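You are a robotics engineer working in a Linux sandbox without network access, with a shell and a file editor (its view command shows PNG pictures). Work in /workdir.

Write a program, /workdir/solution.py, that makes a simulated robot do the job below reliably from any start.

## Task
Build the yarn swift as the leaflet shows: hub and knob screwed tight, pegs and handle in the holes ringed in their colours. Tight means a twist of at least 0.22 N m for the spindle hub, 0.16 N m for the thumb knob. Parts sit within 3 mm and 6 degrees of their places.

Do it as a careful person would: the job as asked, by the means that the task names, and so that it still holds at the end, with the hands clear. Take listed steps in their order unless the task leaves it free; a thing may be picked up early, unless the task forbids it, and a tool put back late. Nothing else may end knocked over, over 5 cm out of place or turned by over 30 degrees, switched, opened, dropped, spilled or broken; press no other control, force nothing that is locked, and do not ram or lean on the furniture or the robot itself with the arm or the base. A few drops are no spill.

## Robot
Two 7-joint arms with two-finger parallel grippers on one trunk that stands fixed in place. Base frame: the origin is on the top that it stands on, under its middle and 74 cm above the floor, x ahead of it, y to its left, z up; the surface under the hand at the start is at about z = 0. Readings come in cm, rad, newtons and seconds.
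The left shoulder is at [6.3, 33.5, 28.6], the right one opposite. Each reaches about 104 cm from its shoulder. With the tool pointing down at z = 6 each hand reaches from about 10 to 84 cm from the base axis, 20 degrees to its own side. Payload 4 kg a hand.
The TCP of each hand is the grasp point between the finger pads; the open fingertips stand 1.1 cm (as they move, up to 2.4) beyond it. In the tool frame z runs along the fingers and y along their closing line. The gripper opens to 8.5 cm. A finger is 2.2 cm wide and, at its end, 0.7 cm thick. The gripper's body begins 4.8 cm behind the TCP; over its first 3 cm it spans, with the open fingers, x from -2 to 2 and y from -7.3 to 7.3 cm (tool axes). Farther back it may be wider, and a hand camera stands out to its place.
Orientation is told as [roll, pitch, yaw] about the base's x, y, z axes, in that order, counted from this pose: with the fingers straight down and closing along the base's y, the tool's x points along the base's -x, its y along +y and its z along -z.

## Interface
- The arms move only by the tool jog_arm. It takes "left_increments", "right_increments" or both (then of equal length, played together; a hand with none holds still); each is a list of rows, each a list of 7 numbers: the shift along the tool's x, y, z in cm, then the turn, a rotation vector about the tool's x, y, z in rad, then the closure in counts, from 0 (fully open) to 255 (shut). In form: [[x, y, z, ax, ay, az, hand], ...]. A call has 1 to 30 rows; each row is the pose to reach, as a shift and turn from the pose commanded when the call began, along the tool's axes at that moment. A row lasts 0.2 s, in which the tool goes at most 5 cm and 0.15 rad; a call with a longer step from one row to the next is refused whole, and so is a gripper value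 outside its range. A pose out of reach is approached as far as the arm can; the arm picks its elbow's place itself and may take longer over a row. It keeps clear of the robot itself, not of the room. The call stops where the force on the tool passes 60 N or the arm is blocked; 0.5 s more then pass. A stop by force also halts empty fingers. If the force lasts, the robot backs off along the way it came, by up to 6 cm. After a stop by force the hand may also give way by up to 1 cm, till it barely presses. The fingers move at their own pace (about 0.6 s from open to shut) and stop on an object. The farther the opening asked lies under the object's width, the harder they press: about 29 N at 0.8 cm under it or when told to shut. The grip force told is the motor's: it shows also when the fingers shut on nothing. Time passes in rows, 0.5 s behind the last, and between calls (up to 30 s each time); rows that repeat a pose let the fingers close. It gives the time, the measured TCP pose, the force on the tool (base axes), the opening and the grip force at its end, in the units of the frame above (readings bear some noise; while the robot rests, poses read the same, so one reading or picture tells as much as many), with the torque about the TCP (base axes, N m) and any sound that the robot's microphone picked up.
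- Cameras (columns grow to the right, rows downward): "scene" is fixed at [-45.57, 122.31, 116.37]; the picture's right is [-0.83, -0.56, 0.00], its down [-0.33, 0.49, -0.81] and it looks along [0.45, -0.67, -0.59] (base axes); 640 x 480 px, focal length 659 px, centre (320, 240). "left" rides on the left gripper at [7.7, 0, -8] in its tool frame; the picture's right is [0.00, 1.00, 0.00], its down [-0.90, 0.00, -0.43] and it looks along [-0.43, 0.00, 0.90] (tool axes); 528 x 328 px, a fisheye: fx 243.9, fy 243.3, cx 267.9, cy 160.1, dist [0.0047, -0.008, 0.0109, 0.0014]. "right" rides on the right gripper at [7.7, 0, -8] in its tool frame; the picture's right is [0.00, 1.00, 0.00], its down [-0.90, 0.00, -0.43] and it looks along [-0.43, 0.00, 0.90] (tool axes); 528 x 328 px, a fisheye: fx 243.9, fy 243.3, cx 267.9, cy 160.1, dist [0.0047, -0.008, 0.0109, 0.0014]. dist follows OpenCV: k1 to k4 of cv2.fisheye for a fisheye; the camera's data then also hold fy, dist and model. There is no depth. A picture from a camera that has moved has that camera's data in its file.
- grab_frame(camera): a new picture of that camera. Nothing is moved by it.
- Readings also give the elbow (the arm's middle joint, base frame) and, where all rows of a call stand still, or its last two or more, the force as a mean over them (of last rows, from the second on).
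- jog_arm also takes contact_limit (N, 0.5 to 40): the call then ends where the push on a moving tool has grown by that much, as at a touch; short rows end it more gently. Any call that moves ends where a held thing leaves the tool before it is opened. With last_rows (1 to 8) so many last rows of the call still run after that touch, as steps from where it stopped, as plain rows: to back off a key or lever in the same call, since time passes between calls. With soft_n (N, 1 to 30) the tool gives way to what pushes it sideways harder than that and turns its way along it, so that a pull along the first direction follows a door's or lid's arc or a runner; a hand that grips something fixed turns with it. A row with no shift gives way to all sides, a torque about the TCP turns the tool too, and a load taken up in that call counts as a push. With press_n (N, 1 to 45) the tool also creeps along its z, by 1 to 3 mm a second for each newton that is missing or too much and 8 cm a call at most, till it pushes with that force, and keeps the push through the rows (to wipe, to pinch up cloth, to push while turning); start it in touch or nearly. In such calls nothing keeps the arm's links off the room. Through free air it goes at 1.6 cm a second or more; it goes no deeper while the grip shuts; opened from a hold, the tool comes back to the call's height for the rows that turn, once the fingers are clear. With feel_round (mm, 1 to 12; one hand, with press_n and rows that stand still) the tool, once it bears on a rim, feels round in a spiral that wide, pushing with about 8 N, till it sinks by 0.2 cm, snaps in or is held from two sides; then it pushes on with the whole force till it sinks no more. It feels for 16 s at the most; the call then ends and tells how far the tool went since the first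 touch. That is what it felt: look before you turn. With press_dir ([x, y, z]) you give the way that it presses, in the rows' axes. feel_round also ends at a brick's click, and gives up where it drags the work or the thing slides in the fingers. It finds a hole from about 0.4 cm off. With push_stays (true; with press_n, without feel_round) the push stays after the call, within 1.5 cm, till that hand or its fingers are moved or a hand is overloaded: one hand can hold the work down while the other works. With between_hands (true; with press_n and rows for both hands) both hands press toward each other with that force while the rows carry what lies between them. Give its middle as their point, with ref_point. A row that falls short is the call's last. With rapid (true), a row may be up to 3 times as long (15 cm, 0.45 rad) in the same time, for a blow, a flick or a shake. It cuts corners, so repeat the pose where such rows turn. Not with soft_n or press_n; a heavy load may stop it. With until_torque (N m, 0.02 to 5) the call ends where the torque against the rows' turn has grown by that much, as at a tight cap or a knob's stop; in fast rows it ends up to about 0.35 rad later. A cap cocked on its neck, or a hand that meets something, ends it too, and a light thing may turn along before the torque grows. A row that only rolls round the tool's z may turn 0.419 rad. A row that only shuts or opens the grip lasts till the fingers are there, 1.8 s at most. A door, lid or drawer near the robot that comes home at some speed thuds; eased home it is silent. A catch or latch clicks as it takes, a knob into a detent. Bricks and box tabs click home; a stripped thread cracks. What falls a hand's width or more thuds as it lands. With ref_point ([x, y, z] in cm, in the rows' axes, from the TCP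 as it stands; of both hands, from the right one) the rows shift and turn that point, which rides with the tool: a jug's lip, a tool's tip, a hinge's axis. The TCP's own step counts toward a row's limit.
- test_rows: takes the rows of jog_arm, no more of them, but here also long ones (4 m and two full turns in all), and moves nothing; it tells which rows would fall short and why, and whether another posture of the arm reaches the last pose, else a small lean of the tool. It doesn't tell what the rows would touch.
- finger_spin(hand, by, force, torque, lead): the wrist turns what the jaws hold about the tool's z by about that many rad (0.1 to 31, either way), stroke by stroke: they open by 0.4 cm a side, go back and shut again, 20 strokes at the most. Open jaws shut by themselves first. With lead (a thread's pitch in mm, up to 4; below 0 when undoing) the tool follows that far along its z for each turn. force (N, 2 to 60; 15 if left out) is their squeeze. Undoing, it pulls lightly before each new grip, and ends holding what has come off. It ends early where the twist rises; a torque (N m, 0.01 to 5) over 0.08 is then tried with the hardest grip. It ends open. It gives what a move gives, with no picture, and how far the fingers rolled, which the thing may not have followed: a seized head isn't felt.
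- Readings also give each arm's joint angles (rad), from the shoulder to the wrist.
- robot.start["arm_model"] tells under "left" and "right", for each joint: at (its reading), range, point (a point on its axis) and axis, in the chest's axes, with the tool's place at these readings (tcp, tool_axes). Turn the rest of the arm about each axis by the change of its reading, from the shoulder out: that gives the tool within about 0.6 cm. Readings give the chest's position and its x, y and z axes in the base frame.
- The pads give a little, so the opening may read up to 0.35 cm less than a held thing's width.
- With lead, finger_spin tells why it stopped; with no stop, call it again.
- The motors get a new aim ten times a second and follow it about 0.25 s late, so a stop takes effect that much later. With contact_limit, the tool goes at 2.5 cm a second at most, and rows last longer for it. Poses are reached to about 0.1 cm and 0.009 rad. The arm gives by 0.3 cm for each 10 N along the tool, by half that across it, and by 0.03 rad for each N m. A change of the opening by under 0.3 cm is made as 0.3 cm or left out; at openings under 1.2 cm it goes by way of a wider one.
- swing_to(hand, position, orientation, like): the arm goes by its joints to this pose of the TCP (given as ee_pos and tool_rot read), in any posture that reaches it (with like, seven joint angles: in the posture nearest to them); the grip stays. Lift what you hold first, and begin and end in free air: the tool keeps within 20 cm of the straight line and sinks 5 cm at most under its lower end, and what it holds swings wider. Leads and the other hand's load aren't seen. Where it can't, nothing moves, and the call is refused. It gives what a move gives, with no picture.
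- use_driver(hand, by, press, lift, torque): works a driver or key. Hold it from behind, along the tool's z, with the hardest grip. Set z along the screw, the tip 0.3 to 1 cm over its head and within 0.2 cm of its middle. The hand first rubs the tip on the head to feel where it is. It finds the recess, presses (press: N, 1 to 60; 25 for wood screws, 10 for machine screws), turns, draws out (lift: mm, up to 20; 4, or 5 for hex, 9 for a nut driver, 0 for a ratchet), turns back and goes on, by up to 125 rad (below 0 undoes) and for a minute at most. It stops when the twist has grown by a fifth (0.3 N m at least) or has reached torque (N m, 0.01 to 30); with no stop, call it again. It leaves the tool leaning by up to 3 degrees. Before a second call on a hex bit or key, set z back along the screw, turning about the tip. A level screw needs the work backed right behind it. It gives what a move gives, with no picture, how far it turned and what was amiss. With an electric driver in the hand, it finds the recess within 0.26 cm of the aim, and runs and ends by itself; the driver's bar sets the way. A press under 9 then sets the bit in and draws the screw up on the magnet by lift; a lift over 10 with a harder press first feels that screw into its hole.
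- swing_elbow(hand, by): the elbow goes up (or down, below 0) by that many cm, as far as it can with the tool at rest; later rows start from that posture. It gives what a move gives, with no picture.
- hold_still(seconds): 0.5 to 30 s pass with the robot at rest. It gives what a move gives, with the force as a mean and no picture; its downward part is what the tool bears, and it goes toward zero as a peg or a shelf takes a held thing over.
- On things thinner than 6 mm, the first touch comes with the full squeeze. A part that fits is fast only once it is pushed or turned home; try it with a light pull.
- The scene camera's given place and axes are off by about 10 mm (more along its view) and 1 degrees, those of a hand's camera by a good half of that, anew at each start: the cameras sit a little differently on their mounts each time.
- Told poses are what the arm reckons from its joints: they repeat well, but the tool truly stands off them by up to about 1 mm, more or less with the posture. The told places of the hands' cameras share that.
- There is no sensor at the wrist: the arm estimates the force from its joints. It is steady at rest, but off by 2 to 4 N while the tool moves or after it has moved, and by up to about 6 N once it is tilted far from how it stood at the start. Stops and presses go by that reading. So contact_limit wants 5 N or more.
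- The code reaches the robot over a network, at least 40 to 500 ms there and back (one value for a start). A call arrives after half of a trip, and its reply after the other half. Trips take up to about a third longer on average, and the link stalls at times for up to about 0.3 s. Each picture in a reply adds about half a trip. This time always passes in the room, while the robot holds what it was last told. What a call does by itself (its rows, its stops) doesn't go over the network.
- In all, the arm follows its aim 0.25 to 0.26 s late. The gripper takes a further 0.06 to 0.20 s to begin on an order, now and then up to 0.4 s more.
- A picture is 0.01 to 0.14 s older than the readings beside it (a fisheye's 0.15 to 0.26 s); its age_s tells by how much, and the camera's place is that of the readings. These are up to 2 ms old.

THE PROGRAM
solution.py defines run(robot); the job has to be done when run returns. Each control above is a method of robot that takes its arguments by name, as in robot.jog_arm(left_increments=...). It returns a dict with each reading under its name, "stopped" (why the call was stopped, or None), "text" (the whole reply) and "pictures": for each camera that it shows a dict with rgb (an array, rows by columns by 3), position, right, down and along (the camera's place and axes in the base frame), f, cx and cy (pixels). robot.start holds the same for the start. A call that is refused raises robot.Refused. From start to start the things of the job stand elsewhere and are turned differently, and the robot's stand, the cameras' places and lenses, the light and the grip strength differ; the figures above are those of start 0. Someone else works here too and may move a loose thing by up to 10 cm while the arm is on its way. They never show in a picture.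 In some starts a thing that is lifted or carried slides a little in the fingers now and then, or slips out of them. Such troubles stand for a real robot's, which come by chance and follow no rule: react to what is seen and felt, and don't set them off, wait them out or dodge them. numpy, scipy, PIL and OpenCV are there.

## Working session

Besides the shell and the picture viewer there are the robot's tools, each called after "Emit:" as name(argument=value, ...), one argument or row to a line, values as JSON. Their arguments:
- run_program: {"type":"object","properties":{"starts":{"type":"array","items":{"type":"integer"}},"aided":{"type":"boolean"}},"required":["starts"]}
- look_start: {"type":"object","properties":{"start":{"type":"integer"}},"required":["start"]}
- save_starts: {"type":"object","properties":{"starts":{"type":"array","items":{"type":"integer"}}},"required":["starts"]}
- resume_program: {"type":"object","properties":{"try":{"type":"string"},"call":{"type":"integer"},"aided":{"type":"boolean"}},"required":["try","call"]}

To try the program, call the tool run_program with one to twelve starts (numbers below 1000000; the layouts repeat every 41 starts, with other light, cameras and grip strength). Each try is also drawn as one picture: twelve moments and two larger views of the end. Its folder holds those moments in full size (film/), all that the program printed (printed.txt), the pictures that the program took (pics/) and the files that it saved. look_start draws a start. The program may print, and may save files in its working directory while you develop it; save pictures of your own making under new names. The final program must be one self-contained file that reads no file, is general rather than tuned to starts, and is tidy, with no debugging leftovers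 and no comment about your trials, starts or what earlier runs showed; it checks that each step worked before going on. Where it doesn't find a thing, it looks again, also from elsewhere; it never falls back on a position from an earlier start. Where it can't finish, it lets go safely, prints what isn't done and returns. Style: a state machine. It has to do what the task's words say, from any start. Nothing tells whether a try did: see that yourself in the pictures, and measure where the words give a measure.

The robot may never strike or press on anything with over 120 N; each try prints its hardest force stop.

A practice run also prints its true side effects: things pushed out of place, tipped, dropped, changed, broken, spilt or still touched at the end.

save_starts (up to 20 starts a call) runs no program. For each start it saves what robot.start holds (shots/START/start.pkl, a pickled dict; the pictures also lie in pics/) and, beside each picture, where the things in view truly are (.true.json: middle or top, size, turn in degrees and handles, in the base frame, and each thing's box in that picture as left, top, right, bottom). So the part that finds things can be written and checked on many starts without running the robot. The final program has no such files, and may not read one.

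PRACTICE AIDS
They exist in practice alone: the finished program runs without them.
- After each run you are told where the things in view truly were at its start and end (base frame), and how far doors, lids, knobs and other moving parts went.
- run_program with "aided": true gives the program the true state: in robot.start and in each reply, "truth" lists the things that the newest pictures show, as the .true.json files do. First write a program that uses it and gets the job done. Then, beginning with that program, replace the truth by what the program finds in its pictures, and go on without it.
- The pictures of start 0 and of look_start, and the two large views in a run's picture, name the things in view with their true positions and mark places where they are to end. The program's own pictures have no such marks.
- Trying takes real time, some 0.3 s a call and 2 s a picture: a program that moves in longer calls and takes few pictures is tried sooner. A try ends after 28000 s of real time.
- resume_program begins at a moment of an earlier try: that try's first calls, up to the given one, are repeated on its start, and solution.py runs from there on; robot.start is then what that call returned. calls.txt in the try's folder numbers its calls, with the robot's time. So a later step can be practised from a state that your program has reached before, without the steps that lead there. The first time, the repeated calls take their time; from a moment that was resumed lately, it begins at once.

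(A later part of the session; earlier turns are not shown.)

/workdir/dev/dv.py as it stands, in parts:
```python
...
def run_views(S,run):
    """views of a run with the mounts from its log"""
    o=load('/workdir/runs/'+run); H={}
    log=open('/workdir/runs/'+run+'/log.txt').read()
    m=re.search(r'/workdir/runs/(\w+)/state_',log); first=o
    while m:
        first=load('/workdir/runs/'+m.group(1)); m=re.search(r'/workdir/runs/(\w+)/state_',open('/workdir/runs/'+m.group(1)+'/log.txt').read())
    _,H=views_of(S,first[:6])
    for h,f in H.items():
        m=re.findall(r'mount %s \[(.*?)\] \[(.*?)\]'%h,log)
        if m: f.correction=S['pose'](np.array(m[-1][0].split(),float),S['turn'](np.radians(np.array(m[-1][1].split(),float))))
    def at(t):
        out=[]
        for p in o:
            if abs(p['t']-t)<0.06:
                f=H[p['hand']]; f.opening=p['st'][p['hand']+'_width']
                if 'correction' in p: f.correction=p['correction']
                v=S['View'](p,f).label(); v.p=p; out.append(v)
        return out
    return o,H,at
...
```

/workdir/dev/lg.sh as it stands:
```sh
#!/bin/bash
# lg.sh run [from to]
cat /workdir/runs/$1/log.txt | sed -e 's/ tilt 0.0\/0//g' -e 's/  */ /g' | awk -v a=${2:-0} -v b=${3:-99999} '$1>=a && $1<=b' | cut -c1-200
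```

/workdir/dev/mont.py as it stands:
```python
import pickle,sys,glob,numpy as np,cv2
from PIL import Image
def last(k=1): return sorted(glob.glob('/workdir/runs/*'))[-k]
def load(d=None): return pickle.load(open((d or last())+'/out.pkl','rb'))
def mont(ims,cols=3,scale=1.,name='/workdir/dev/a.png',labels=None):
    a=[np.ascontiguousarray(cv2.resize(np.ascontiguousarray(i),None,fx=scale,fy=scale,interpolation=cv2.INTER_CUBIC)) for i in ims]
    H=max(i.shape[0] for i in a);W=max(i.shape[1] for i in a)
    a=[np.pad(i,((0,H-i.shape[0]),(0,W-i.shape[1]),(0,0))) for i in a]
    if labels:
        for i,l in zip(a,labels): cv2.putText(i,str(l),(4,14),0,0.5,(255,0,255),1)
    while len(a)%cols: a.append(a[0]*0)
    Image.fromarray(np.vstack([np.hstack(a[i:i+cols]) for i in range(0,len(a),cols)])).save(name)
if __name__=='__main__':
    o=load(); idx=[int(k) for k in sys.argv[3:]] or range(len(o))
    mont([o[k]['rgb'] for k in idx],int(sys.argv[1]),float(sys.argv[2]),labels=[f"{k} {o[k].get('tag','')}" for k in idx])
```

Emit:
run_program(
  starts=[6,11,16,10,15,20,21,22,24,25,26,27],
  aided=true,
)

```text
start 6: the program ran to its end; ended at 1038 s after 549 calls; force stops 0; side effects: none; picture: runs/032_start6/film.png
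truly, at the start (base frame, cm): studded foot bar middle [18.1, 13.0, 2.1], turned -12.0 degrees; cross foot bar middle [34.4, 36.6, 1.4], turned 0.0 degrees; bearing ring middle [15.3, 20.9, 0.4], turned 12.0 degrees; bearing ring middle [41.7, 29.4, 0.4], turned 161.0 degrees; lower arm middle [20.1, 45.2, 1.1], turned -10.0 degrees; upper arm middle [26.8, -9.2, 1.1], turned 11.0 degrees; skein peg middle [23.6, -19.3, 5.8], turned 2.0 degrees; skein peg middle [28.1, -19.1, 5.8], turned 2.0 degrees; skein peg middle [32.6, -19.0, 5.8], turned 2.0 degrees; skein peg middle [37.1, -18.8, 5.8], turned 2.0 degrees; winding handle middle [48.1, -18.9, 2.7], turned 66.0 degrees; spindle hub middle [31.4, 25.1, 1.8], turned -81.0 degrees; thumb knob middle [37.0, 5.1, 1.2], turned -164.0 degrees; yarn swift leaflet middle [60.5, 17.3, 13.3], turned -90.0 degrees; peg block middle [28.1, -19.1, 1.2], turned -88.0 degrees
truly, at the end (base frame, cm): studded foot bar middle [26.4, 13.0, 2.1], turned -169.0 degrees; cross foot bar middle [26.4, 13.0, 1.4], turned -78.0 degrees; bearing ring middle [26.4, 13.0, 9.1], turned 117.0 degrees; lower arm middle [26.4, 13.0, 7.6], turned 12.0 degrees; upper arm middle [26.4, 13.0, 7.6], turned -78.0 degrees; skein peg middle [29.0, 0.8, 12.1], turned 25.0 degrees; skein peg middle [38.6, 15.5, 12.1], turned 49.0 degrees; skein peg middle [14.1, 10.5, 12.1], turned 4.0 degrees; skein peg middle [23.8, 25.3, 12.1], turned 56.0 degrees; winding handle middle [30.2, -5.2, 10.0], turned 92.0 degrees; spindle hub middle [26.4, 13.0, 6.7], turned -30.0 degrees; thumb knob middle [26.4, 13.0, 10.7], turned -133.0 degrees
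CARRY: the winding handle slipped out of the fingers
The yarn swift is built.

start 11: the program ran to its end; ended at 973 s after 529 calls; force stops 0; side effects: none; picture: runs/032_start11/film.png
truly, at the start (base frame, cm): studded foot bar middle [35.2, 28.8, 2.1], turned 20.0 degrees; cross foot bar middle [21.4, 7.2, 1.4], turned -35.0 degrees; bearing ring middle [19.2, 56.4, 0.4], turned -4.0 degrees; bearing ring middle [47.6, 52.4, 0.4], turned -71.0 degrees; lower arm middle [13.8, 42.3, 1.1], turned 178.0 degrees; upper arm middle [40.0, -30.0, 1.1], turned -168.0 degrees; skein peg middle [23.8, -12.4, 5.8], turned 11.0 degrees; skein peg middle [28.2, -11.5, 5.8], turned 11.0 degrees; skein peg middle [32.6, -10.7, 5.8], turned 11.0 degrees; skein peg middle [37.0, -9.8, 5.8], turned 11.0 degrees; winding handle middle [43.9, -14.1, 2.7], turned -130.0 degrees; spindle hub middle [16.6, 30.2, 1.8], turned 75.0 degrees; thumb knob middle [4.4, -15.1, 1.2], turned -77.0 degrees; peg block middle [28.2, -11.5, 1.2], turned -79.0 degrees; yarn swift leaflet middle [60.9, 17.8, 13.3], turned -92.0 degrees
truly, at the end (base frame, cm): studded foot bar middle [29.3, 11.3, 2.1], turned -41.0 degrees; cross foot bar middle [29.3, 11.3, 1.4], turned 49.0 degrees; bearing ring middle [29.3, 11.3, 9.1], turned -125.0 degrees; lower arm middle [29.2, 11.3, 7.6], turned 139.0 degrees; upper arm middle [29.2, 11.2, 7.6], turned -131.0 degrees; skein peg middle [38.7, 3.1, 12.1], turned 11.0 degrees; skein peg middle [37.4, 20.7, 12.1], turned 33.0 degrees; skein peg middle [21.0, 1.8, 12.1], turned 37.0 degrees; skein peg middle [19.8, 19.5, 12.1], turned 59.0 degrees; winding handle middle [17.0, -2.8, 10.0], turned -85.0 degrees; spindle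 hub middle [29.3, 11.3, 6.7], turned 117.0 degrees; thumb knob middle [29.3, 11.3, 10.7], turned -14.0 degrees
The yarn swift is built.

start 16: the program ran to its end; ended at 1096 s after 525 calls; force stops 0; side effects: none; picture: runs/032_start16/film.png
truly, at the start (base frame, cm): studded foot bar middle [36.0, 25.2, 2.1], turned -6.0 degrees; cross foot bar middle [29.5, 35.8, 1.4], turned -2.0 degrees; bearing ring middle [36.2, 63.8, 0.4], turned -63.0 degrees; bearing ring middle [46.4, 41.2, 0.4], turned 164.0 degrees; lower arm middle [28.1, 52.1, 1.1], turned -170.0 degrees; upper arm middle [32.3, -6.6, 1.1], turned 178.0 degrees; skein peg middle [36.6, -16.9, 5.8], turned 7.0 degrees; skein peg middle [41.1, -16.3, 5.8], turned 7.0 degrees; skein peg middle [45.5, -15.7, 5.8], turned 7.0 degrees; skein peg middle [50.0, -15.2, 5.8], turned 7.0 degrees; winding handle middle [52.3, 6.1, 2.7], turned 133.0 degrees; spindle hub middle [45.6, 63.5, 1.8], turned 37.0 degrees; thumb knob middle [20.0, 16.7, 1.2], turned -5.0 degrees; yarn swift leaflet middle [65.6, 22.5, 13.3], turned -92.0 degrees; peg block middle [41.1, -16.3, 1.2], turned -83.0 degrees
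truly, at the end (base frame, cm): studded foot bar middle [32.3, 12.2, 2.1], turned 13.0 degrees; cross foot bar middle [32.2, 12.3, 1.4], turned -77.0 degrees; bearing ring middle [32.3, 12.2, 9.1], turned -153.0 degrees; lower arm middle [32.3, 12.2, 7.6], turned -169.0 degrees; upper arm middle [32.2, 12.2, 7.6], turned -79.0 degrees; skein peg middle [20.0, 9.9, 12.1], turned 52.0 degrees; skein peg middle [44.5, 14.6, 12.1], turned 37.0 degrees; skein peg middle [34.6, -0.1, 12.1], turned 37.0 degrees; skein peg middle [29.9, 24.5, 12.1], turned 52.0 degrees; winding handle middle [35.8, -6.1, 10.0], turned 131.0 degrees; spindle hub middle [32.3, 12.2, 6.7], turned -135.0 degrees; thumb knob middle [32.3, 12.2, 10.7], turned -29.0 degrees
The yarn swift is built.

start 10: the program ran to its end; ended at 917 s after 518 calls; force stops 0; side effects: none; picture: runs/032_start10/film.png
truly, at the start (base frame, cm): studded foot bar middle [30.2, -8.4, 2.1], turned 8.0 degrees; cross foot bar middle [32.5, 12.6, 1.4], turned 51.0 degrees; bearing ring middle [26.6, 35.8, 0.4], turned 142.0 degrees; bearing ring middle [43.2, 37.1, 0.4], turned 1.0 degrees; lower arm middle [36.1, 29.0, 1.1], turned -1.0 degrees; upper arm middle [39.4, -25.6, 1.1], turned -177.0 degrees; skein peg middle [22.0, -32.6, 5.8], turned 2.0 degrees; skein peg middle [26.5, -32.5, 5.8], turned 2.0 degrees; skein peg middle [31.0, -32.4, 5.8], turned 2.0 degrees; skein peg middle [35.5, -32.2, 5.8], turned 2.0 degrees; winding handle middle [39.3, -34.3, 2.7], turned -15.0 degrees; spindle hub middle [13.7, 2.6, 1.8], turned 161.0 degrees; thumb knob middle [9.3, -17.9, 1.2], turned 124.0 degrees; yarn swift leaflet middle [59.5, 1.4, 13.3], turned -92.0 degrees; peg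 block middle [26.5, -32.5, 1.2], turned -88.0 degrees
truly, at the end (base frame, cm): studded foot bar middle [26.4, -4.6, 2.1], turned 16.0 degrees; cross foot bar middle [26.4, -4.6, 1.4], turned 106.0 degrees; bearing ring middle [26.5, -4.5, 9.1], turned -74.0 degrees; lower arm middle [26.5, -4.6, 7.6], turned 15.0 degrees; upper arm middle [26.5, -4.6, 7.6], turned -75.0 degrees; skein peg middle [23.3, 7.5, 12.1], turned 3.0 degrees; skein peg middle [29.6, -16.7, 12.1], turned 26.0 degrees; skein peg middle [38.6, -1.4, 12.1], turned 47.0 degrees; skein peg middle [14.3, -7.7, 12.1], turned 78.0 degrees; winding handle middle [31.2, -22.6, 10.0], turned 2.0 degrees; spindle hub middle [26.4, -4.6, 6.7], turned -139.0 degrees; thumb knob middle [26.4, -4.6, 10.7], turned 151.0 degrees
The yarn swift is built.

start 15: the program ran to its end; ended at 932 s after 501 calls; force stops 0; side effects: none; picture: runs/032_start15/film.png
truly, at the start (base frame, cm): studded foot bar middle [28.1, 8.6, 2.1], turned 4.0 degrees; cross foot bar middle [26.3, 32.2, 1.4], turned 5.0 degrees; bearing ring middle [19.7, 44.4, 0.4], turned -164.0 degrees; bearing ring middle [14.3, 20.5, 0.4], turned 77.0 degrees; lower arm middle [35.4, 38.8, 1.1], turned 0.0 degrees; upper arm middle [22.7, -13.5, 1.1], turned 5.0 degrees; skein peg middle [18.5, -24.4, 5.8], turned 9.0 degrees; skein peg middle [22.9, -23.7, 5.8], turned 9.0 degrees; skein peg middle [27.4, -23.0, 5.8], turned 9.0 degrees; skein peg middle [31.8, -22.3, 5.8], turned 9.0 degrees; winding handle middle [38.8, -5.2, 2.7], turned 116.0 degrees; spindle hub middle [5.8, 48.8, 1.8], turned 5.0 degrees; thumb knob middle [44.3, -4.6, 1.2], turned 47.0 degrees; yarn swift leaflet middle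 [61.1, 8.1, 13.3], turned -90.0 degrees; peg block middle [22.9, -23.7, 1.2], turned -81.0 degrees
truly, at the end (base frame, cm): studded foot bar middle [28.1, 8.8, 2.1], turned 7.0 degrees; cross foot bar middle [28.0, 8.8, 1.4], turned 97.0 degrees; bearing ring middle [28.1, 8.8, 9.1], turned 105.0 degrees; lower arm middle [28.1, 8.8, 7.6], turned 8.0 degrees; upper arm middle [28.1, 8.9, 7.6], turned -82.0 degrees; skein peg middle [26.4, 21.2, 12.1], turned 65.0 degrees; skein peg middle [29.9, -3.5, 12.1], turned 20.0 degrees; skein peg middle [15.7, 7.1, 12.1], turned 11.0 degrees; skein peg middle [40.5, 10.6, 12.1], turned 41.0 degrees; winding handle middle [30.7, -9.6, 10.0], turned 73.0 degrees; spindle hub middle [28.1, 8.8, 6.7], turned 165.0 degrees; thumb knob middle [28.1, 8.8, 10.7], turned 89.0 degrees
The yarn swift is built.

start 20: the program ran to its end; ended at 1191 s after 550 calls; force stops 0; side effects: none; picture: runs/032_start20/film.png
truly, at the start (base frame, cm): studded foot bar middle [15.5, -12.4, 2.1], turned -76.0 degrees; cross foot bar middle [29.0, -13.7, 1.4], turned 110.0 degrees; bearing ring middle [16.6, 7.8, 0.4], turned 97.0 degrees; bearing ring middle [31.5, 7.9, 0.4], turned -31.0 degrees; lower arm middle [13.8, 20.5, 1.1], turned 173.0 degrees; upper arm middle [39.0, -34.5, 1.1], turned 0.0 degrees; skein peg middle [21.9, -41.0, 5.8], turned -7.0 degrees; skein peg middle [26.4, -41.5, 5.8], turned -7.0 degrees; skein peg middle [30.8, -42.1, 5.8], turned -7.0 degrees; skein peg middle [35.3, -42.6, 5.8], turned -7.0 degrees; winding handle middle [45.6, -48.9, 2.7], turned -115.0 degrees; spindle hub middle [46.5, 29.2, 1.8], turned 1.0 degrees; thumb knob middle [40.7, 1.4, 1.2],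 turned 94.0 degrees; yarn swift leaflet middle [60.3, -0.1, 13.3], turned -108.0 degrees; peg block middle [26.4, -41.5, 1.2], turned -97.0 degrees
truly, at the end (base frame, cm): studded foot bar middle [23.7, -11.5, 2.1], turned -19.0 degrees; cross foot bar middle [23.7, -11.4, 1.4], turned 71.0 degrees; bearing ring middle [23.7, -11.5, 9.1], turned 64.0 degrees; lower arm middle [23.7, -11.5, 7.6], turned 161.0 degrees; upper arm middle [23.7, -11.5, 7.6], turned 72.0 degrees; skein peg middle [35.5, -15.5, 12.1], turned 50.0 degrees; skein peg middle [11.8, -7.5, 12.1], turned 82.0 degrees; skein peg middle [27.6, 0.4, 12.1], turned 67.0 degrees; skein peg middle [19.7, -23.4, 12.1], turned 35.0 degrees; winding handle middle [29.5, 6.2, 10.0], turned -41.0 degrees; thumb knob middle [23.7, -11.5, 10.7], turned 138.0 degrees; felt needle pad middle [28.5, 76.0, 0.8], turned 0.0 degrees; yarn cone middle [25.5, 84.5, 3.2], turned 0.0 degrees; yarn cone middle [34.0, 84.5, 3.2], turned 0.0 degrees; yarn cone middle [25.5, 93.0, 3.2], turned 0.0 degrees; yarn cone middle [34.0, 93.0, 3.2], turned 0.0 degrees
The yarn swift is built.

start 21: the program ran to its end; ended at 1050 s after 585 calls; force stops 0; side effects: none; picture: runs/032_start21/film.png
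truly, at the start (base frame, cm): studded foot bar middle [18.5, 13.5, 2.1], turned -159.0 degrees; cross foot bar middle [39.6, 27.5, 1.4], turned -6.0 degrees; bearing ring middle [13.1, 24.2, 0.4], turned 164.0 degrees; bearing ring middle [21.2, 29.3, 0.4], turned -118.0 degrees; lower arm middle [45.9, 40.4, 1.1], turned -11.0 degrees; upper arm middle [37.9, 0.1, 1.1], turned 90.0 degrees; skein peg middle [17.7, -12.1, 5.8], turned 11.0 degrees; skein peg middle [22.2, -11.3, 5.8], turned 11.0 degrees; skein peg middle [26.6, -10.4, 5.8], turned 11.0 degrees; skein peg middle [31.0, -9.6, 5.8], turned 11.0 degrees; winding handle middle [30.9, -28.8, 2.7], turned 131.0 degrees; thumb knob middle [29.4, -3.3, 1.2], turned 95.0 degrees; yarn swift leaflet middle [65.8, 4.9, 13.3], turned -89.0 degrees; peg block middle [22.2, -11.3, 1.2], turned -79.0 degrees
truly, at the end (base frame, cm): studded foot bar middle [21.0, 12.1, 2.1], turned -117.0 degrees; cross foot bar middle [21.0, 12.1, 1.4], turned -27.0 degrees; bearing ring middle [21.0, 12.1, 9.1], turned -121.0 degrees; lower arm middle [21.1, 12.1, 7.6], turned -117.0 degrees; upper arm middle [21.1, 12.2, 7.6], turned 153.0 degrees; skein peg middle [26.7, 23.3, 12.1], turned -20.0 degrees; skein peg middle [15.4, 1.0, 12.1], turned 29.0 degrees; skein peg middle [32.2, 6.4, 12.1], turned 29.0 degrees; skein peg middle [9.9, 17.9, 12.1], turned 59.0 degrees; winding handle middle [4.5, 20.6, 10.0], turned 129.0 degrees; spindle hub middle [21.0, 12.1, 6.7], turned 135.0 degrees; thumb knob middle [21.0, 12.1, 10.7], turned 114.0 degrees; felt needle pad middle [28.5, 96.0, 0.8], turned 0.0 degrees
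The yarn swift is built.

start 22: the program ran to its end; ended at 1122 s after 547 calls; force stops 0; side effects: none; picture: runs/032_start22/film.png
truly, at the start (base frame, cm): studded foot bar middle [26.9, 31.4, 2.1], turned 155.0 degrees; cross foot bar middle [31.9, 7.4, 1.4], turned -57.0 degrees; bearing ring middle [4.6, 44.9, 0.4], turned -4.0 degrees; bearing ring middle [46.0, 28.1, 0.4], turned 19.0 degrees; lower arm middle [38.4, 58.7, 1.1], turned -119.0 degrees; upper arm middle [39.9, -10.6, 1.1], turned 4.0 degrees; skein peg middle [27.5, -18.0, 5.8], turned 0.0 degrees; skein peg middle [32.0, -17.9, 5.8], turned 0.0 degrees; skein peg middle [36.5, -17.9, 5.8], turned 0.0 degrees; skein peg middle [41.0, -17.9, 5.8], turned 0.0 degrees; winding handle middle [43.5, -25.8, 2.7], turned -3.0 degrees; spindle hub middle [20.5, 51.1, 1.8], turned -49.0 degrees; thumb knob middle [28.3, -31.6, 1.2], turned 15.0 degrees; yarn swift leaflet middle [61.7, 18.0, 13.3], turned -90.0 degrees; peg block middle [32.0, -17.9, 1.2], turned -90.0 degrees
truly, at the end (base frame, cm): studded foot bar middle [32.4, 21.5, 2.1], turned 139.0 degrees; cross foot bar middle [32.4, 21.5, 1.4], turned -131.0 degrees; lower arm middle [32.3, 21.5, 7.6], turned 139.0 degrees; upper arm middle [32.4, 21.5, 7.6], turned 49.0 degrees; skein peg middle [41.7, 13.3, 12.1], turned 42.0 degrees; skein peg middle [40.6, 31.0, 12.1], turned 58.0 degrees; skein peg middle [22.9, 29.8, 12.1], turned 42.0 degrees; winding handle middle [44.6, 35.6, 10.0], turned 11.0 degrees; thumb knob middle [32.4, 21.5, 10.7], turned 107.0 degrees
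The yarn swift is built.

start 24: the program ran to its end; ended at 1423 s after 644 calls; force stops 0; side effects: none; picture: runs/032_start24/film.png
truly, at the start (base frame, cm): studded foot bar middle [22.8, 11.0, 2.1], turned -6.0 degrees; cross foot bar middle [44.2, 30.3, 1.4], turned -119.0 degrees; bearing ring middle [34.3, 62.6, 0.4], turned -83.0 degrees; bearing ring middle [24.0, 25.0, 0.4], turned -109.0 degrees; lower arm middle [42.2, 47.4, 1.1], turned 1.0 degrees; upper arm middle [29.0, 0.0, 1.1], turned 4.0 degrees; skein peg middle [30.1, -17.1, 5.8], turned -9.0 degrees; skein peg middle [34.6, -17.9, 5.8], turned -9.0 degrees; skein peg middle [39.0, -18.6, 5.8], turned -9.0 degrees; skein peg middle [43.5, -19.3, 5.8], turned -9.0 degrees; winding handle middle [18.7, -15.3, 2.7], turned -111.0 degrees; spindle hub middle [15.9, 51.7, 1.8], turned -13.0 degrees; thumb knob middle [43.6, 11.0, 1.2], turned -66.0 degrees; peg block middle [34.6, -17.9, 1.2], turned -99.0 degrees; yarn swift leaflet middle [64.5, 21.1, 13.3], turned -91.0 degrees
truly, at the end (base frame, cm): studded foot bar middle [33.8, 26.5, 2.1], turned -123.0 degrees; cross foot bar middle [33.8, 26.5, 1.4], turned -33.0 degrees; bearing ring middle [33.8, 26.5, 9.1], turned -142.0 degrees; lower arm middle [33.8, 26.5, 7.6], turned -121.0 degrees; upper arm middle [33.8, 26.5, 7.6], turned -31.0 degrees; skein peg middle [40.2, 37.3, 12.1], turned 64.0 degrees; skein peg middle [27.4, 15.8, 12.1], turned 3.0 degrees; skein peg middle [44.6, 20.1, 12.1], turned 49.0 degrees; skein peg middle [23.1, 32.9, 12.1], turned 126.0 degrees; winding handle middle [49.8, 16.9, 10.0], turned -63.0 degrees; spindle hub middle [33.8, 26.5, 6.7], turned 168.0 degrees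; thumb knob middle [33.8, 26.5, 10.7], turned 24.0 degrees
CHECK: the skein peg isn't in its place
The yarn swift is built.

start 25: the program ran to its end; ended at 1128 s after 658 calls; force stops 0; side effects: none; picture: runs/032_start25/film.png
truly, at the start (base frame, cm): studded foot bar middle [24.3, 13.0, 2.1], turned 175.0 degrees; cross foot bar middle [40.2, 22.8, 1.4], turned 0.0 degrees; bearing ring middle [30.4, 43.5, 0.4], turned 124.0 degrees; bearing ring middle [18.8, 40.5, 0.4], turned -126.0 degrees; lower arm middle [33.2, 31.3, 1.1], turned -4.0 degrees; upper arm middle [17.5, -11.9, 1.1], turned 93.0 degrees; skein peg middle [34.0, -13.6, 5.8], turned -17.0 degrees; skein peg middle [38.3, -14.9, 5.8], turned -17.0 degrees; skein peg middle [42.6, -16.2, 5.8], turned -17.0 degrees; skein peg middle [47.0, -17.5, 5.8], turned -17.0 degrees; winding handle middle [24.4, -32.6, 2.7], turned 127.0 degrees; spindle hub middle [40.3, 44.4, 1.8], turned 62.0 degrees; thumb knob middle [27.9, 2.5, 1.2], turned -27.0 degrees; peg block middle [38.3, -14.9, 1.2], turned -107.0 degrees; yarn swift leaflet middle [66.0, 7.5, 13.3], turned -88.0 degrees
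truly, at the end (base frame, cm): studded foot bar middle [32.7, 10.0, 2.1], turned 151.0 degrees; cross foot bar middle [32.6, 10.1, 1.4], turned 60.0 degrees; bearing ring middle [32.7, 10.1, 9.1], turned 162.0 degrees; lower arm middle [32.6, 10.1, 7.6], turned -29.0 degrees; upper arm middle [32.6, 10.1, 7.6], turned 61.0 degrees; skein peg middle [21.6, 16.1, 12.1], turned 31.0 degrees; skein peg middle [43.6, 4.0, 12.1], turned 2.0 degrees; skein peg middle [38.7, 21.0, 12.1], turned 17.0 degrees; skein peg middle [26.5, -0.9, 12.1], turned 11.0 degrees; winding handle middle [41.7, 26.3, 10.0], turned -173.0 degrees; thumb knob middle [32.7, 10.0, 10.7], turned 18.0 degrees
PICK: the studded foot bar isn't where it was
CARRY: the arm stopped short (stopped in row 4 (right hand): the held thing left the tool; the commanded pose is now the measured one)
CARRY: the lower arm slipped out of the fingers
CARRY: the lower arm slipped out of the fingers
PICK: the fingers found 0.0 cm where the bearing ring is 3.1 cm wide
The yarn swift is built.

start 26: the program ran to its end; ended at 1125 s after 518 calls; force stops 0; side effects: none; picture: runs/032_start26/film.png
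truly, at the start (base frame, cm): studded foot bar middle [27.2, 11.5, 2.1], turned 9.0 degrees; cross foot bar middle [31.3, 32.4, 1.4], turned -3.0 degrees; bearing ring middle [16.9, 46.3, 0.4], turned 30.0 degrees; bearing ring middle [37.7, 21.1, 0.4], turned 144.0 degrees; lower arm middle [36.2, 38.3, 1.1], turned -1.0 degrees; upper arm middle [50.8, -0.1, 1.1], turned 94.0 degrees; skein peg middle [30.1, -15.3, 5.8], turned -27.0 degrees; skein peg middle [34.1, -17.4, 5.8], turned -27.0 degrees; skein peg middle [38.1, -19.4, 5.8], turned -27.0 degrees; skein peg middle [42.1, -21.4, 5.8], turned -27.0 degrees; winding handle middle [15.9, -23.6, 2.7], turned 31.0 degrees; spindle hub middle [32.2, 47.3, 1.8], turned 147.0 degrees; thumb knob middle [31.8, -2.5, 1.2], turned 109.0 degrees; peg block middle [34.1, -17.4, 1.2], turned -117.0 degrees; yarn swift leaflet middle [65.1, 13.8, 13.3], turned -91.0 degrees
truly, at the end (base frame, cm): studded foot bar middle [25.4, 8.2, 2.1], turned 69.0 degrees; cross foot bar middle [25.3, 8.2, 1.4], turned -21.0 degrees; bearing ring middle [25.3, 8.2, 9.1], turned -60.0 degrees; lower arm middle [25.4, 8.2, 7.6], turned -110.0 degrees; upper arm middle [25.3, 8.2, 7.6], turned 160.0 degrees; skein peg middle [29.6, 20.0, 12.1], turned 4.0 degrees; skein peg middle [21.2, -3.6, 12.1], turned -27.0 degrees; skein peg middle [13.6, 12.4, 12.1], turned 10.0 degrees; skein peg middle [37.1, 4.0, 12.1], turned 4.0 degrees; winding handle middle [7.8, 14.5, 10.0], turned 2.0 degrees; spindle hub middle [25.4, 8.2, 6.7], turned 105.0 degrees; thumb knob middle [25.4, 8.2, 10.7], turned 109.0 degrees; felt needle pad middle [28.5, 96.0, 0.8], turned 0.0 degrees
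CARRY: the upper arm slipped out of the fingers
The yarn swift is built.

start 27: the program ran to its end; ended at 1083 s after 558 calls; force stops 0; side effects: none; picture: runs/032_start27/film.png
truly, at the start (base frame, cm): studded foot bar middle [17.4, -20.0, 2.1], turned -6.0 degrees; cross foot bar middle [24.3, 11.3, 1.4], turned -2.0 degrees; bearing ring middle [49.6, 36.9, 0.4], turned -44.0 degrees; bearing ring middle [38.2, 38.7, 0.4], turned 172.0 degrees; lower arm middle [33.9, 28.9, 1.1], turned 3.0 degrees; upper arm middle [48.1, -4.5, 1.1], turned -93.0 degrees; skein peg middle [23.8, -34.7, 5.8], turned 10.0 degrees; skein peg middle [28.2, -33.9, 5.8], turned 10.0 degrees; skein peg middle [32.7, -33.1, 5.8], turned 10.0 degrees; skein peg middle [37.1, -32.3, 5.8], turned 10.0 degrees; winding handle middle [51.6, -33.6, 2.7], turned -80.0 degrees; spindle hub middle [27.9, 38.1, 1.8], turned 53.0 degrees; thumb knob middle [22.6, 2.5, 1.2], turned -43.0 degrees; yarn swift leaflet middle [65.2, 2.1, 13.3], turned -88.0 degrees; peg block middle [28.2, -33.9, 1.2], turned -80.0 degrees
truly, at the end (base frame, cm): studded foot bar middle [28.9, -11.5, 2.1], turned 65.0 degrees; cross foot bar middle [28.9, -11.5, 1.4], turned -25.0 degrees; bearing ring middle [28.9, -11.6, 9.1], turned -103.0 degrees; lower arm middle [28.9, -11.5, 7.6], turned -115.0 degrees; upper arm middle [28.9, -11.6, 7.6], turned -25.0 degrees; skein peg middle [23.6, -22.9, 12.1], turned 39.0 degrees; skein peg middle [34.2, -0.2, 12.1], turned 56.0 degrees; skein peg middle [40.3, -16.9, 12.1], turned 32.0 degrees; skein peg middle [17.6, -6.3, 12.1], turned 67.0 degrees; winding handle middle [45.8, -19.5, 10.0], turned -63.0 degrees; spindle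 hub middle [28.9, -11.5, 6.7], turned 100.0 degrees; thumb knob middle [28.9, -11.5, 10.7], turned 87.0 degrees; felt needle pad middle [28.5, 86.0, 0.8], turned 0.0 degrees; yarn cone middle [25.5, 94.5, 3.2], turned 0.0 degrees
PICK: the fingers found 0.0 cm where the bearing ring is 3.1 cm wide
PICK: the bearing ring isn't where it was
The yarn swift is built.
```

```bash
cd /workdir; for r in runs/032_*; do echo $r $(grep "plugged\|rubbed" $r/log.txt | awk '{printf "%s%s:%s ", ($2=="rubbed" ? "R":""), ($0 ~ /winding/ ? "H":"p"), $5}') "| elbow" $(grep -c " elbow " $r/log.txt) "swing" $(grep -c " swing" $r/log.txt) "untangle" $(grep -c UNTANGLE $r/log.txt) $(tail -1 $r/log.txt); done; grep -h TROUBLE runs/032_*/log.txt | cut -c1-150; grep -H "  hold " runs/032*/log.txt | sed -e 's/  */ /g' -e 's/runs\///' -e 's/\/log.txt//' | awk '{ for(i=1;i<=NF;i++) if($i=="hold"){a=$(i+1);b=$(i+2)}; if (b!="slid" && (a+0<1.2 || a!=b)) print }' | cut -c1-170
```

```text
runs/032_start10 p:0.04 p:-0.03 p:-0.03 p:0.05 H:0.02 | elbow 7 swing 0 untangle 1 916.9 END real 1359.56
runs/032_start11 p:-0.0 p:0.01 p:-0.03 p:0.04 H:0.77 RH:-0.07 | elbow 11 swing 0 untangle 1 973.0 END real 1422.9
runs/032_start15 p:0.0 p:-0.03 p:-0.08 p:-0.05 H:0.51 RH:0.01 | elbow 11 swing 0 untangle 1 932.1 END real 1413.73
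runs/032_start16 p:0.03 p:0.02 p:0.1 p:0.05 H:0.05 | elbow 9 swing 0 untangle 1 1095.4 END real 1638.82
runs/032_start20 p:-0.01 p:0.02 p:-0.0 p:-0.02 H:0.07 | elbow 14 swing 0 untangle 1 1190.8 END real 1761.97
runs/032_start21 p:0.03 p:0.02 p:-0.01 p:0.03 H:0.04 | elbow 15 swing 1 untangle 1 1049.9 END real 1572.47
runs/032_start22 p:0.03 p:0.0 p:0.02 p:0.12 H:-0.01 | elbow 8 swing 1 untangle 1 1122.0 END real 1697.78
runs/032_start24 p:0.04 p:0.02 p:-0.03 p:0.23 Rp:0.29 p:-0.09 H:0.03 | elbow 14 swing 0 untangle 0 1423.1 END real 2100.56
runs/032_start25 p:-0.03 p:-0.07 p:-0.3 p:-0.01 H:-0.07 | elbow 8 swing 0 untangle 1 1127.9 END real 1742.56
runs/032_start26 p:-0.0 p:0.02 p:0.08 p:0.05 H:0.66 RH:0.03 | elbow 9 swing 0 untangle 1 1124.6 END real 1610.83
runs/032_start27 p:-0.05 p:0.0 p:-0.02 p:-0.06 H:0.01 | elbow 8 swing 0 untangle 1 1083.2 END real 1606.26
runs/032_start6 p:0.02 p:0.05 p:0.03 p:0.48 Rp:0.46 p:-0.04 H:-0.05 | elbow 11 swing 1 untangle 1 1038.1 END real 1549.92
1202.8 TROUBLE CHECK the skein peg isn't in its place
  78.1 TROUBLE PICK the studded foot bar isn't where it was
 109.3 TROUBLE CARRY the arm stopped short (stopped in row 4 (right hand): the held thing left the tool; the commanded pose is now the measured one)
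 559.9 TROUBLE CARRY the lower arm slipped out of the fingers
 591.4 TROUBLE CARRY the lower arm slipped out of the fingers
 712.5 TROUBLE PICK the fingers found 0.0 cm where the bearing ring is 3.1 cm wide
 566.5 TROUBLE CARRY the upper arm slipped out of the fingers
 604.1 TROUBLE PICK the fingers found 0.0 cm where the bearing ring is 3.1 cm wide
 613.6 TROUBLE PICK the bearing ring isn't where it was
 977.1 TROUBLE CARRY the winding handle slipped out of the fingers
032_start10: 173.6 hold 0.2 1.35 slid [1. 0.07 2.1 ] 4.77 [spindle [0.2 0.51 0.01] tilt 4.8/4]
032_start10: 436.7 hold 1.27 1.92 slid [ 0.02 -0.02 1.53] -0.18 [lower [-0.04 0.05 0.08] y-0.2 tilt 0.1/0]
032_start24: 204.9 hold 1.11 1.11 slid [-0.01 -0.05 0.27] 1.23 [spindle [ 0.14 -0.2 -0.04] tilt 1.0/0]
032_start24: 510.0 hold 1.11 1.11 slid [ 0.04 -0.03 -0.02] -0.03 [bearing [ 0.04 -0.04 0.06] tilt 0.2/0]
032_start24: 727.5 hold 1.12 1.12 slid [-0.04 0.05 -0.03] -0.06 [thumb [ 0.04 -0.05 -0. ] tilt 0.1/1]
032_start24: 730.6 hold 1.18 1.18 slid [ 0.07 0.03 -0.01] -0.07 [thumb [ 0.13 -0. -0.01] tilt 0.1/1]
032_start24:1182.1 hold 1.0 1.48 slid [ 0.24 -0.04 0.61] 14.57 [skein [-0.19 0.26 -0.55] tilt 14.7/0]
032_start25: 114.8 hold 0.82 1.61 slid [-2.84 0.3 2.61] 0.45 [studded [-0.04 0.11 0.01] y-1.2 tilt 1.2/0]
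032_start26: 651.6 hold 1.05 1.05 slid [-0.02 -0.03 0.04] 0.43 [bearing [-0.18 -0.01 -0.03] tilt 0.4/0]
```

View /workdir/runs/032_start22/film.png

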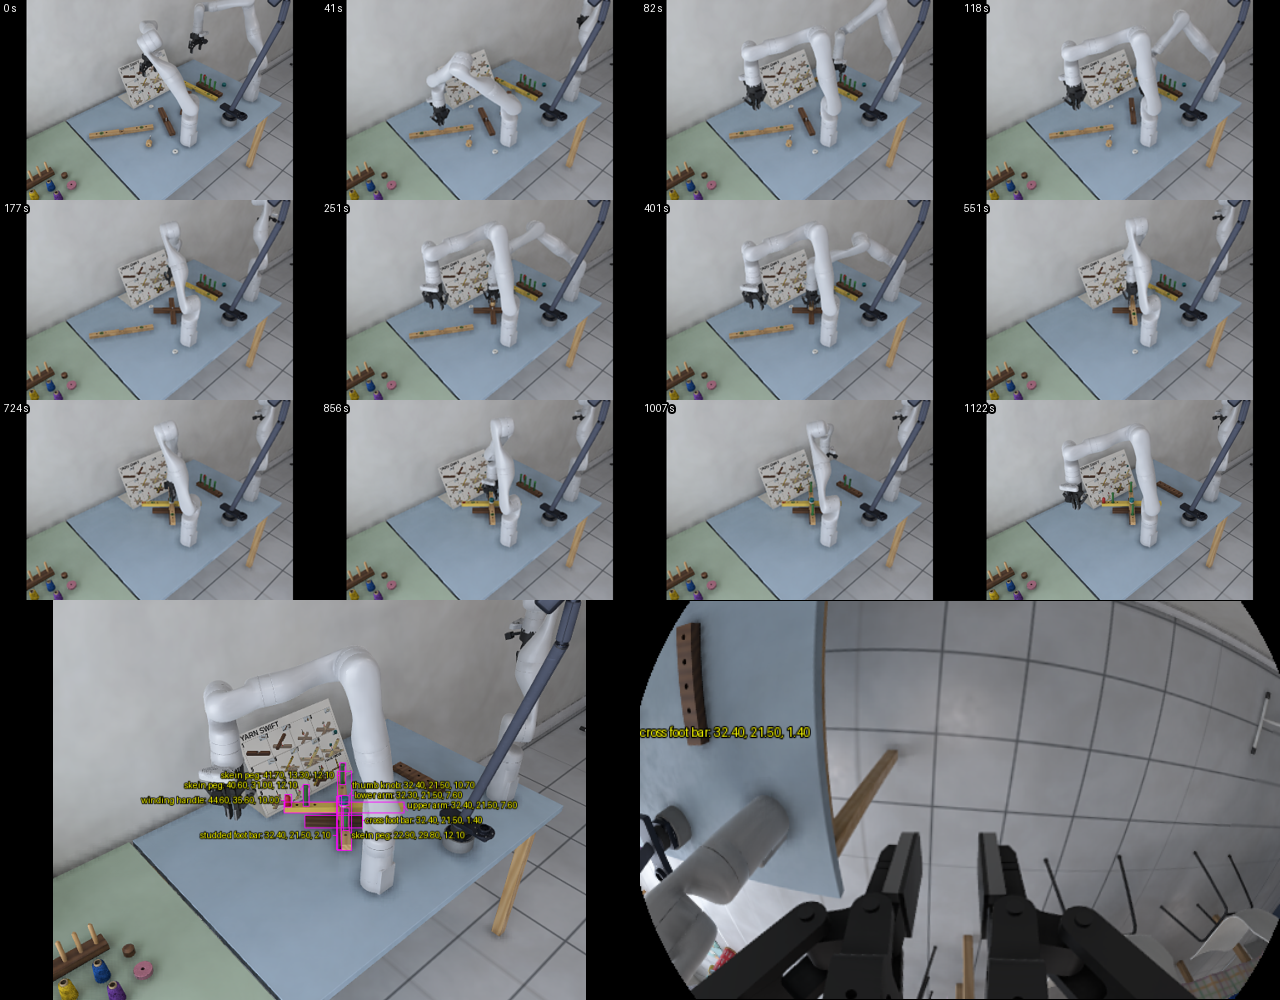

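```bash
cd /workdir; for r in runs/032_*; do echo == $r; grep -B3 -A3 UNTANGLE $r/log.txt | grep -v "saved\|SEARCH" | sed -e 's/  */ /g' | cut -c1-190 | grep -v "PLAN\|confirm"; done | head -60; dev/lg.sh 032_start22 1080 1125 | grep inspect
```

```text
== runs/032_start10
 181.4 UNTANGLE spindle hub
== runs/032_start11
 205.1 UNTANGLE spindle hub
 209.9 elbow left [ 1. 0.27 1.66 1.92 -0.75 0.62 -0.87] [ 0.94 0.09 1.41 1.93 -0.33 0.48 -1.25] 1.8
== runs/032_start15
 172.5 UNTANGLE spindle hub
 177.1 elbow left [-1.87 0.44 -1.59 1.87 1.01 0.73 0.71] [-1.66 0.14 -1.06 1.88 0.34 0.48 1.27] 2.3
== runs/032_start16
 195.0 UNTANGLE spindle hub
== runs/032_start20
 232.8 UNTANGLE spindle hub
 238.4 elbow left [-1.16 0.46 -1.61 1.87 1.03 0.76 0.69] [-1.08 0.2 -1.25 1.87 0.52 0.52 1.11] 2.3
== runs/032_start21
 206.2 UNTANGLE spindle hub
 211.0 elbow left [ 0.58 0.45 1.8 1.93 -1.03 0.83 -0.64] [ 0.65 0.2 1.59 1.93 -0.62 0.56 -0.98] 1.8
 212.8 swing left [ 0.65 0.2 1.59 1.93 -0.62 0.56 -0.98] [-0.65 0.05 0.06 1.9 -0.04 0.46 -1.53] 5.0 None
== runs/032_start22
 194.5 UNTANGLE spindle hub
 199.5 elbow left [-0.32 0.17 -1.15 1.87 -2.72 -0.5 1.22] [-0.32 0.17 -1.15 1.87 -2.72 -0.5 1.22] 1.0
 200.5 swing left [-0.32 0.17 -1.15 1.87 -2.72 -0.5 1.22] [ 0.51 0.06 -0.19 1.89 0.02 0.47 -1.57] 9.4 None
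== runs/032_start24
== runs/032_start25
 224.5 UNTANGLE spindle hub
 228.9 elbow left [-1.39 0.18 -1.19 1.87 0.46 0.5 1.17] [-0.62 0.06 -0.28 1.89 0.05 0.46 1.53] 2.5
== runs/032_start26
 201.6 UNTANGLE spindle hub
== runs/032_start27
 240.3 UNTANGLE spindle hub
== runs/032_start6
 213.7 UNTANGLE spindle hub
 218.6 elbow right [ 2.38 0.13 1.52 1.93 -0.48 0.52 -1.1 ] [ 2.38 0.13 1.52 1.93 -0.48 0.52 -1.1 ] 0.9
 219.5 swing right [ 2.38 0.13 1.52 1.93 -0.48 0.52 -1.1 ] [ 1.14 0.05 0.11 1.9 -0.06 0.47 -1.5 ] 4.9 None
1116.0 inspect skein peg 0.85 1.12
1116.0 inspect skein peg 0.85 1.29
1116.0 inspect skein peg 0.85 0.79
1116.0 inspect skein peg 0.85 0.57
1116.0 inspect winding handle 0.85 0.64
```

```bash
cd /workdir; dev/lg.sh 032_start24 1165 1260; echo; dev/lg.sh 032_start25 700 735; echo; dev/lg.sh 032_start27 592 640
```

```text
1170.0 grasp off [ 0. -0.03 0.01]
1173.2 CARRY skein peg
1182.1 INSERT skein peg
1182.1 hold 1.0 1.48 slid [ 0.24 -0.04 0.61] 14.57 [skein [-0.19 0.26 -0.55] tilt 14.7/0]
1182.1 swift matched 0.88 like 0.91 [studded [-0.05 -0.07 -0.05] y-0.4] [lower [ 0.02 -0.1 -0. ] y0.5] [upper [-0.02 -0.11 -0. ] y0.5]
1186.1 swift matched 0.89 like 0.89 [studded [ 0.01 -0.06 -0.05] y-1.3] [lower [ 0.08 -0.08 0. ] y0.5] [upper [ 0.04 -0.09 0. ] y0.5]
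1188.8 over [0.01 0.04 1.58]
1191.0 plugged 0.1 sag 0.23 [-0.7 -2.4 0.3] [skein [-0.16 0.16 -0.55] tilt 0.1/15]
1198.2 rubbed 0.1 sag 0.29 [-0.4 -3.6 0.5] [ 0. 0.03 -0.1 ] [skein [-0.16 0.19 -0.65] tilt 0.1/15]
1198.2 CHECK skein peg
1200.4 | ['heard: thud'] z 14.67 F [-0.3 -3.6 0.5]
1202.8 swift matched 0.88 like 0.91 [studded [-0.03 -0.07 -0.05] y-0.2] [lower [ 0.04 -0.09 -0. ] y0.5] [upper [ 0. -0.11 0. ] y0.3]
1202.8 sits skein peg [-0. -0. 1.5] matched 0.01 like 0.07 0.6 [skein [ 5.06 -8.84 12.8 ] tilt 0.0/88]
1202.8 TROUBLE CHECK the skein peg isn't in its place
1202.8 RECOVER skein peg
1204.9 SEARCH skein peg
1221.8 elbow right [-0.08 0.63 1.72 1.55 -0.63 1.66 1.84] [-0.68 0.21 0.47 1.53 -0.1 1.42 1.24] 3.5
1242.8 elbow left [-0.5 0.19 -0.84 2.02 0.17 1. 1.38] [-0.5 0.19 -0.84 2.02 0.17 1. 1.38] 1.3
1244.1 swift matched 0.92 like 0.94 [studded [ 0.09 0.02 -0.05] y-0.1] [lower [ 0.17 -0.01 -0. ] y0.4] [upper [ 0.13 -0.01 0. ] y0.3]
1244.1 sits skein peg [ 0. -0. 0.01] matched 0.03 like 0.07 1.35 [skein [ 5.2 -8.73 11.31] tilt 0.0/88]
1244.1 find fallen skein peg 0 0.77 [18.29 41.86 0.87] [skein [0.19 0.06 0.07] tilt 90.0/88]
1244.1 find fallen skein peg 2.4 0.0 False 
1244.1 find fallen skein peg 8.7 0.0 False 
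1244.1 settle skein peg [0.73, 0.72, 0.78, 0.73]
1244.1 settled [18.18 41.92 0.68] [-1. 0. 0.01] [skein [ 0.08 0.12 -0.12] tilt 89.4/88]
1244.1 PLAN skein peg
1244.1 saved, call 564 real 1876.67
1244.1 try skein peg left 3.67 from [ 0.67 15.33 2.4 4.32 -0.8 0. ] to [-1.21 35.68 2.6 3.58 -0.79 0. ] open 3.15 True True
1244.1 PICK skein peg

 706.7 confirm bearing ring matched 1.0 like 1.0 sight 1.0 moved [-0.06 -0.08] [bearing [-0.11 -0.04 0. ] ]
 711.0 grasp off [ 0. 0.01 -0.01]
 712.5 TROUBLE PICK the fingers found 0.0 cm where the bearing ring is 3.1 cm wide
 712.5 RECOVER bearing ring
 713.4 | ['stopped in row 3 (right hand): the held thing left the tool'] z 4.09 F [ 0. -0.2 2. ]
 713.4 SEARCH bearing ring
 713.4 PLAN bearing ring
 713.4 saved, call 407 real 995.26
 713.4 try bearing ring right 2.14 from [ 1.4 74.26 2.65 3.58 0.26 0. ] to [ 1.01 50.11 11.35 3.17 0.26 0. ] open 4.9 True True
 713.4 PICK bearing ring
 716.8 confirm bearing ring matched 1.0 like 1.0 sight 1.0 moved [0.78 0.53] [bearing [-0.13 -0.11 0. ] ]
 721.1 grasp off [0. 0.05 0.07]
 724.3 CARRY bearing ring
 730.0 INSERT bearing ring
 730.0 hold 1.33 1.33 slid [ 0.06 -0.04 -0.09] -0.32 [bearing [-0.04 -0.01 0.07] tilt 0.1/0]
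 730.0 swift matched 0.88 like 0.93 [studded [ 0.01 -0.02 -0.05] y0.1] [lower [-0.11 -0.04 0. ] y0.3] [upper [-0.1 -0.03 0. ] y0.3]
 732.0 hold 1.71 1.71 slid [ 0.06 0.01 -0.08] -0.39 [bearing [0.01 0.06 0.15] tilt 0.5/0]
 732.0 swift matched 0.89 like 0.92 [studded [ 0.03 -0.02 -0.05] y0.1] [lower [-0.09 -0.04 0. ] y0.3] [upper [-0.07 -0.03 0. ] y0.3]
 733.7 over [0.03 0.05 2.31]

 598.0 confirm bearing ring matched 0.74 like 0.97 sight 1.0 moved [-0.08 0.06] [bearing [ 0.08 -0.06 0. ] ]
 602.8 grasp off [ 0.02 0.04 -0.06]
 604.1 TROUBLE PICK the fingers found 0.0 cm where the bearing ring is 3.1 cm wide
 604.1 RECOVER bearing ring
 607.9 SEARCH bearing ring
 607.9 PLAN bearing ring
 607.9 saved, call 289 real 804.87
 607.9 try bearing ring left 1.02 from [ 0.09 43.84 2.45 3.84 0. 0. ] to [-1.1 49.86 11.15 3.71 0. 0. ] open 4.9 True True
 607.9 PICK bearing ring
 613.6 confirm bearing ring matched 0.0 like 0.0 sight 1.0 moved [0. 0.] [bearing [-0.82 6.34 0. ] ]
 613.6 TROUBLE PICK the bearing ring isn't where it was
 613.6 RECOVER bearing ring
 617.5 SEARCH bearing ring
 631.5 find fallen bearing ring 0 1.0 [50.52 30.42 0.4 ] [bearing [ 0.02 -0.08 0. ] ]
 631.5 settle bearing ring [1.04]
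 631.5 settled [50.52 30.42 0.4 ] [0. 0. 1.] [bearing [ 0.02 -0.08 -0. ] ]
 631.5 PLAN bearing ring
 631.5 saved, call 305 real 826.54
 631.5 try bearing ring left 1.01 from [-0.06 44.6 2.45 1.63 0. 0. ] to [-1.1 49.86 11.15 1.62 0. 0. ] open 4.9 True True
 631.5 PICK bearing ring
 637.9 confirm bearing ring matched 0.81 like 1.0 sight 1.0 moved [0.04 0.02] [bearing [ 0.06 -0.06 0. ] ]
```

```bash
cd /workdir/dev; cat dv.py; cat v4.py
```

```text
import sys,glob,pickle,json,time
sys.path.insert(0,'/workdir/dev')
from mont import mont,load
import numpy as np
np.set_printoptions(precision=3,suppress=True,linewidth=200)
def src(*names):
    g={'__name__':'sol'}
    for f in sorted(glob.glob('/workdir/src/*.py')):
        if f.split('/')[-1][0] in names[0]: exec(compile(open(f).read(),f,'exec'),g)
    return g
def truths(o):
    T={}
    for p in o:
        for t in p['truth'] or []: T[(t['name'],tuple(t['centre']))]=t
    return list(T.values())
def tpose(S,t):
    n=t['name'].replace('yarn swift leaflet','leaflet'); sh=S['SHAPES'][n]
    yaw=np.radians(t['yaw'])+(np.pi/2 if n in('leaflet','peg block') else 0)
    R=S['turn']([0,0,yaw])
    if t['tilt']>45: R=R@S['turn']([0,np.pi/2,0])
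    c=np.array(t['centre'],float)
    T=S['pose'](c-R@sh.middle,R)
    T[2,3]+=t['foot_top_z'][0]-S['apply'](T,sh.corners)[:,2].min()
    return n,T
class FH: pass
def views_of(S,o,tint_from=None):
    H={}
    for h in('left','right'):
        ps=[p for p in o if p['hand']==h]
        if not ps: continue
        f=FH(); f.side=h; f.correction=np.eye(4); M=[]
        for p in ps:
            st=p['st']; tool=S['pose'](st[h+'_ee_pos'],S['Rotation'].from_euler('xyz',st[h+'_tool_rot']).as_matrix()@S['TOOL_DOWN'])
            M.append(S['inverse'](tool)@S['camera_pose'](p))
        M=np.array(M); f.told_mount=S['pose'](M[:,:3,3].mean(0),S['Rotation'].from_matrix(M[:,:3,:3]).mean().as_matrix()); H[h]=f
    V=[]
    for p in o:
        f=H[p['hand']]; f.opening=p['st'][p['hand']+'_width']; V.append(S['View'](p,f))
    for h,f in H.items(): f.table_tint=S['table_tint']([v for v in V if v.hand is f])
    for v in V: v.label()
    return V,H
COL=np.array([(90,130,220),(110,60,30),(240,170,100),(255,240,0),(0,170,0),(0,200,200),(255,0,0),(230,230,230),(0,0,0),(170,255,170),(255,0,255),(120,0,120),(0,0,0)],np.uint8)
import cv2
def overlay(v,outs,k=2):
    im=cv2.resize(v.rgb.astype(np.uint8),None,fx=k,fy=k,interpolation=cv2.INTER_CUBIC)
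    for o in outs:
        if o.view is not v or not len(o.points): continue
        P=v.project(o.points@o.part.pose[:3,:3].T+o.part.pose[:3,3])
        for q,c in((o.found,(0,255,0)),(P,(255,0,255))):
            for a in ((q+.5)*k).astype(int):
                if 0<=a[0]<im.shape[1] and 0<=a[1]<im.shape[0]: im[a[1],a[0]]=c
    return im
import re
def run_views(S,run):
    """views of a run with the mounts from its log"""
    o=load('/workdir/runs/'+run); H={}
    log=open('/workdir/runs/'+run+'/log.txt').read()
    m=re.search(r'/workdir/runs/(\w+)/state_',log); first=o
    while m:
        first=load('/workdir/runs/'+m.group(1)); m=re.search(r'/workdir/runs/(\w+)/state_',open('/workdir/runs/'+m.group(1)+'/log.txt').read())
    _,H=views_of(S,first[:6])
    for h,f in H.items():
        m=re.findall(r'mount %s \[(.*?)\] \[(.*?)\]'%h,log)
        if m: f.correction=S['pose'](np.array(m[-1][0].split(),float),S['turn'](np.radians(np.array(m[-1][1].split(),float))))
    def at(t):
        out=[]
        for p in o:
            if abs(p['t']-t)<0.06:
                f=H[p['hand']]; f.opening=p['st'][p['hand']+'_width']
                if 'correction' in p: f.correction=p['correction']
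                v=S['View'](p,f).label(); v.p=p; out.append(v)
        return out
    return o,H,at
def tparts(S,p):
    out=[]
    for t in p['truth']:
        if t['name'].replace('yarn swift leaflet','leaflet') in S['SHAPES']:
            n,T=tpose(S,t); out.append(S['Part'](n,T))
    return out
def mparts(S,p):
    return [S['Part'](n,T) for n,T in p['parts']]
"""v4.py k r  run:t ... : zoom on the step's hole with the model drawn"""
from dv import *
S=src('abcdefg'); ims=[]; k=int(sys.argv[1]); r=int(sys.argv[2]); cache={}
for a in sys.argv[3:]:
  run,t=a.split(':')
  if run not in cache: cache[run]=run_views(S,run)
  o,H,at=cache[run]
  for v in at(float(t)):
    P=mparts(S,v.p); arm=[p for p in P if p.name=='upper arm'][0]; c=v.project(S['apply'](arm.pose,np.array([18.5,0,2.2]))).astype(int)
    x0,y0=np.clip(c[0]-r,0,528-2*r),np.clip(c[1]-r,0,328-2*r)
    im=cv2.resize(v.rgb.astype(np.uint8),None,fx=k,fy=k,interpolation=cv2.INTER_CUBIC); raw=im.copy()
    an=np.linspace(0,6.28,40)
    for rad in(0.5,1.17):
        for q in ((v.project(S['apply'](arm.pose,np.c_[18.5+rad*np.cos(an),rad*np.sin(an),2.2+0*an]))+.5)*k).astype(int): cv2.circle(im,tuple(map(int,q)),1,(0,255,255),-1)
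    ims+=[i[y0*k:(y0+2*r)*k,x0*k:(x0+2*r)*k] for i in (raw,im)]
mont(ims,4,1)
```

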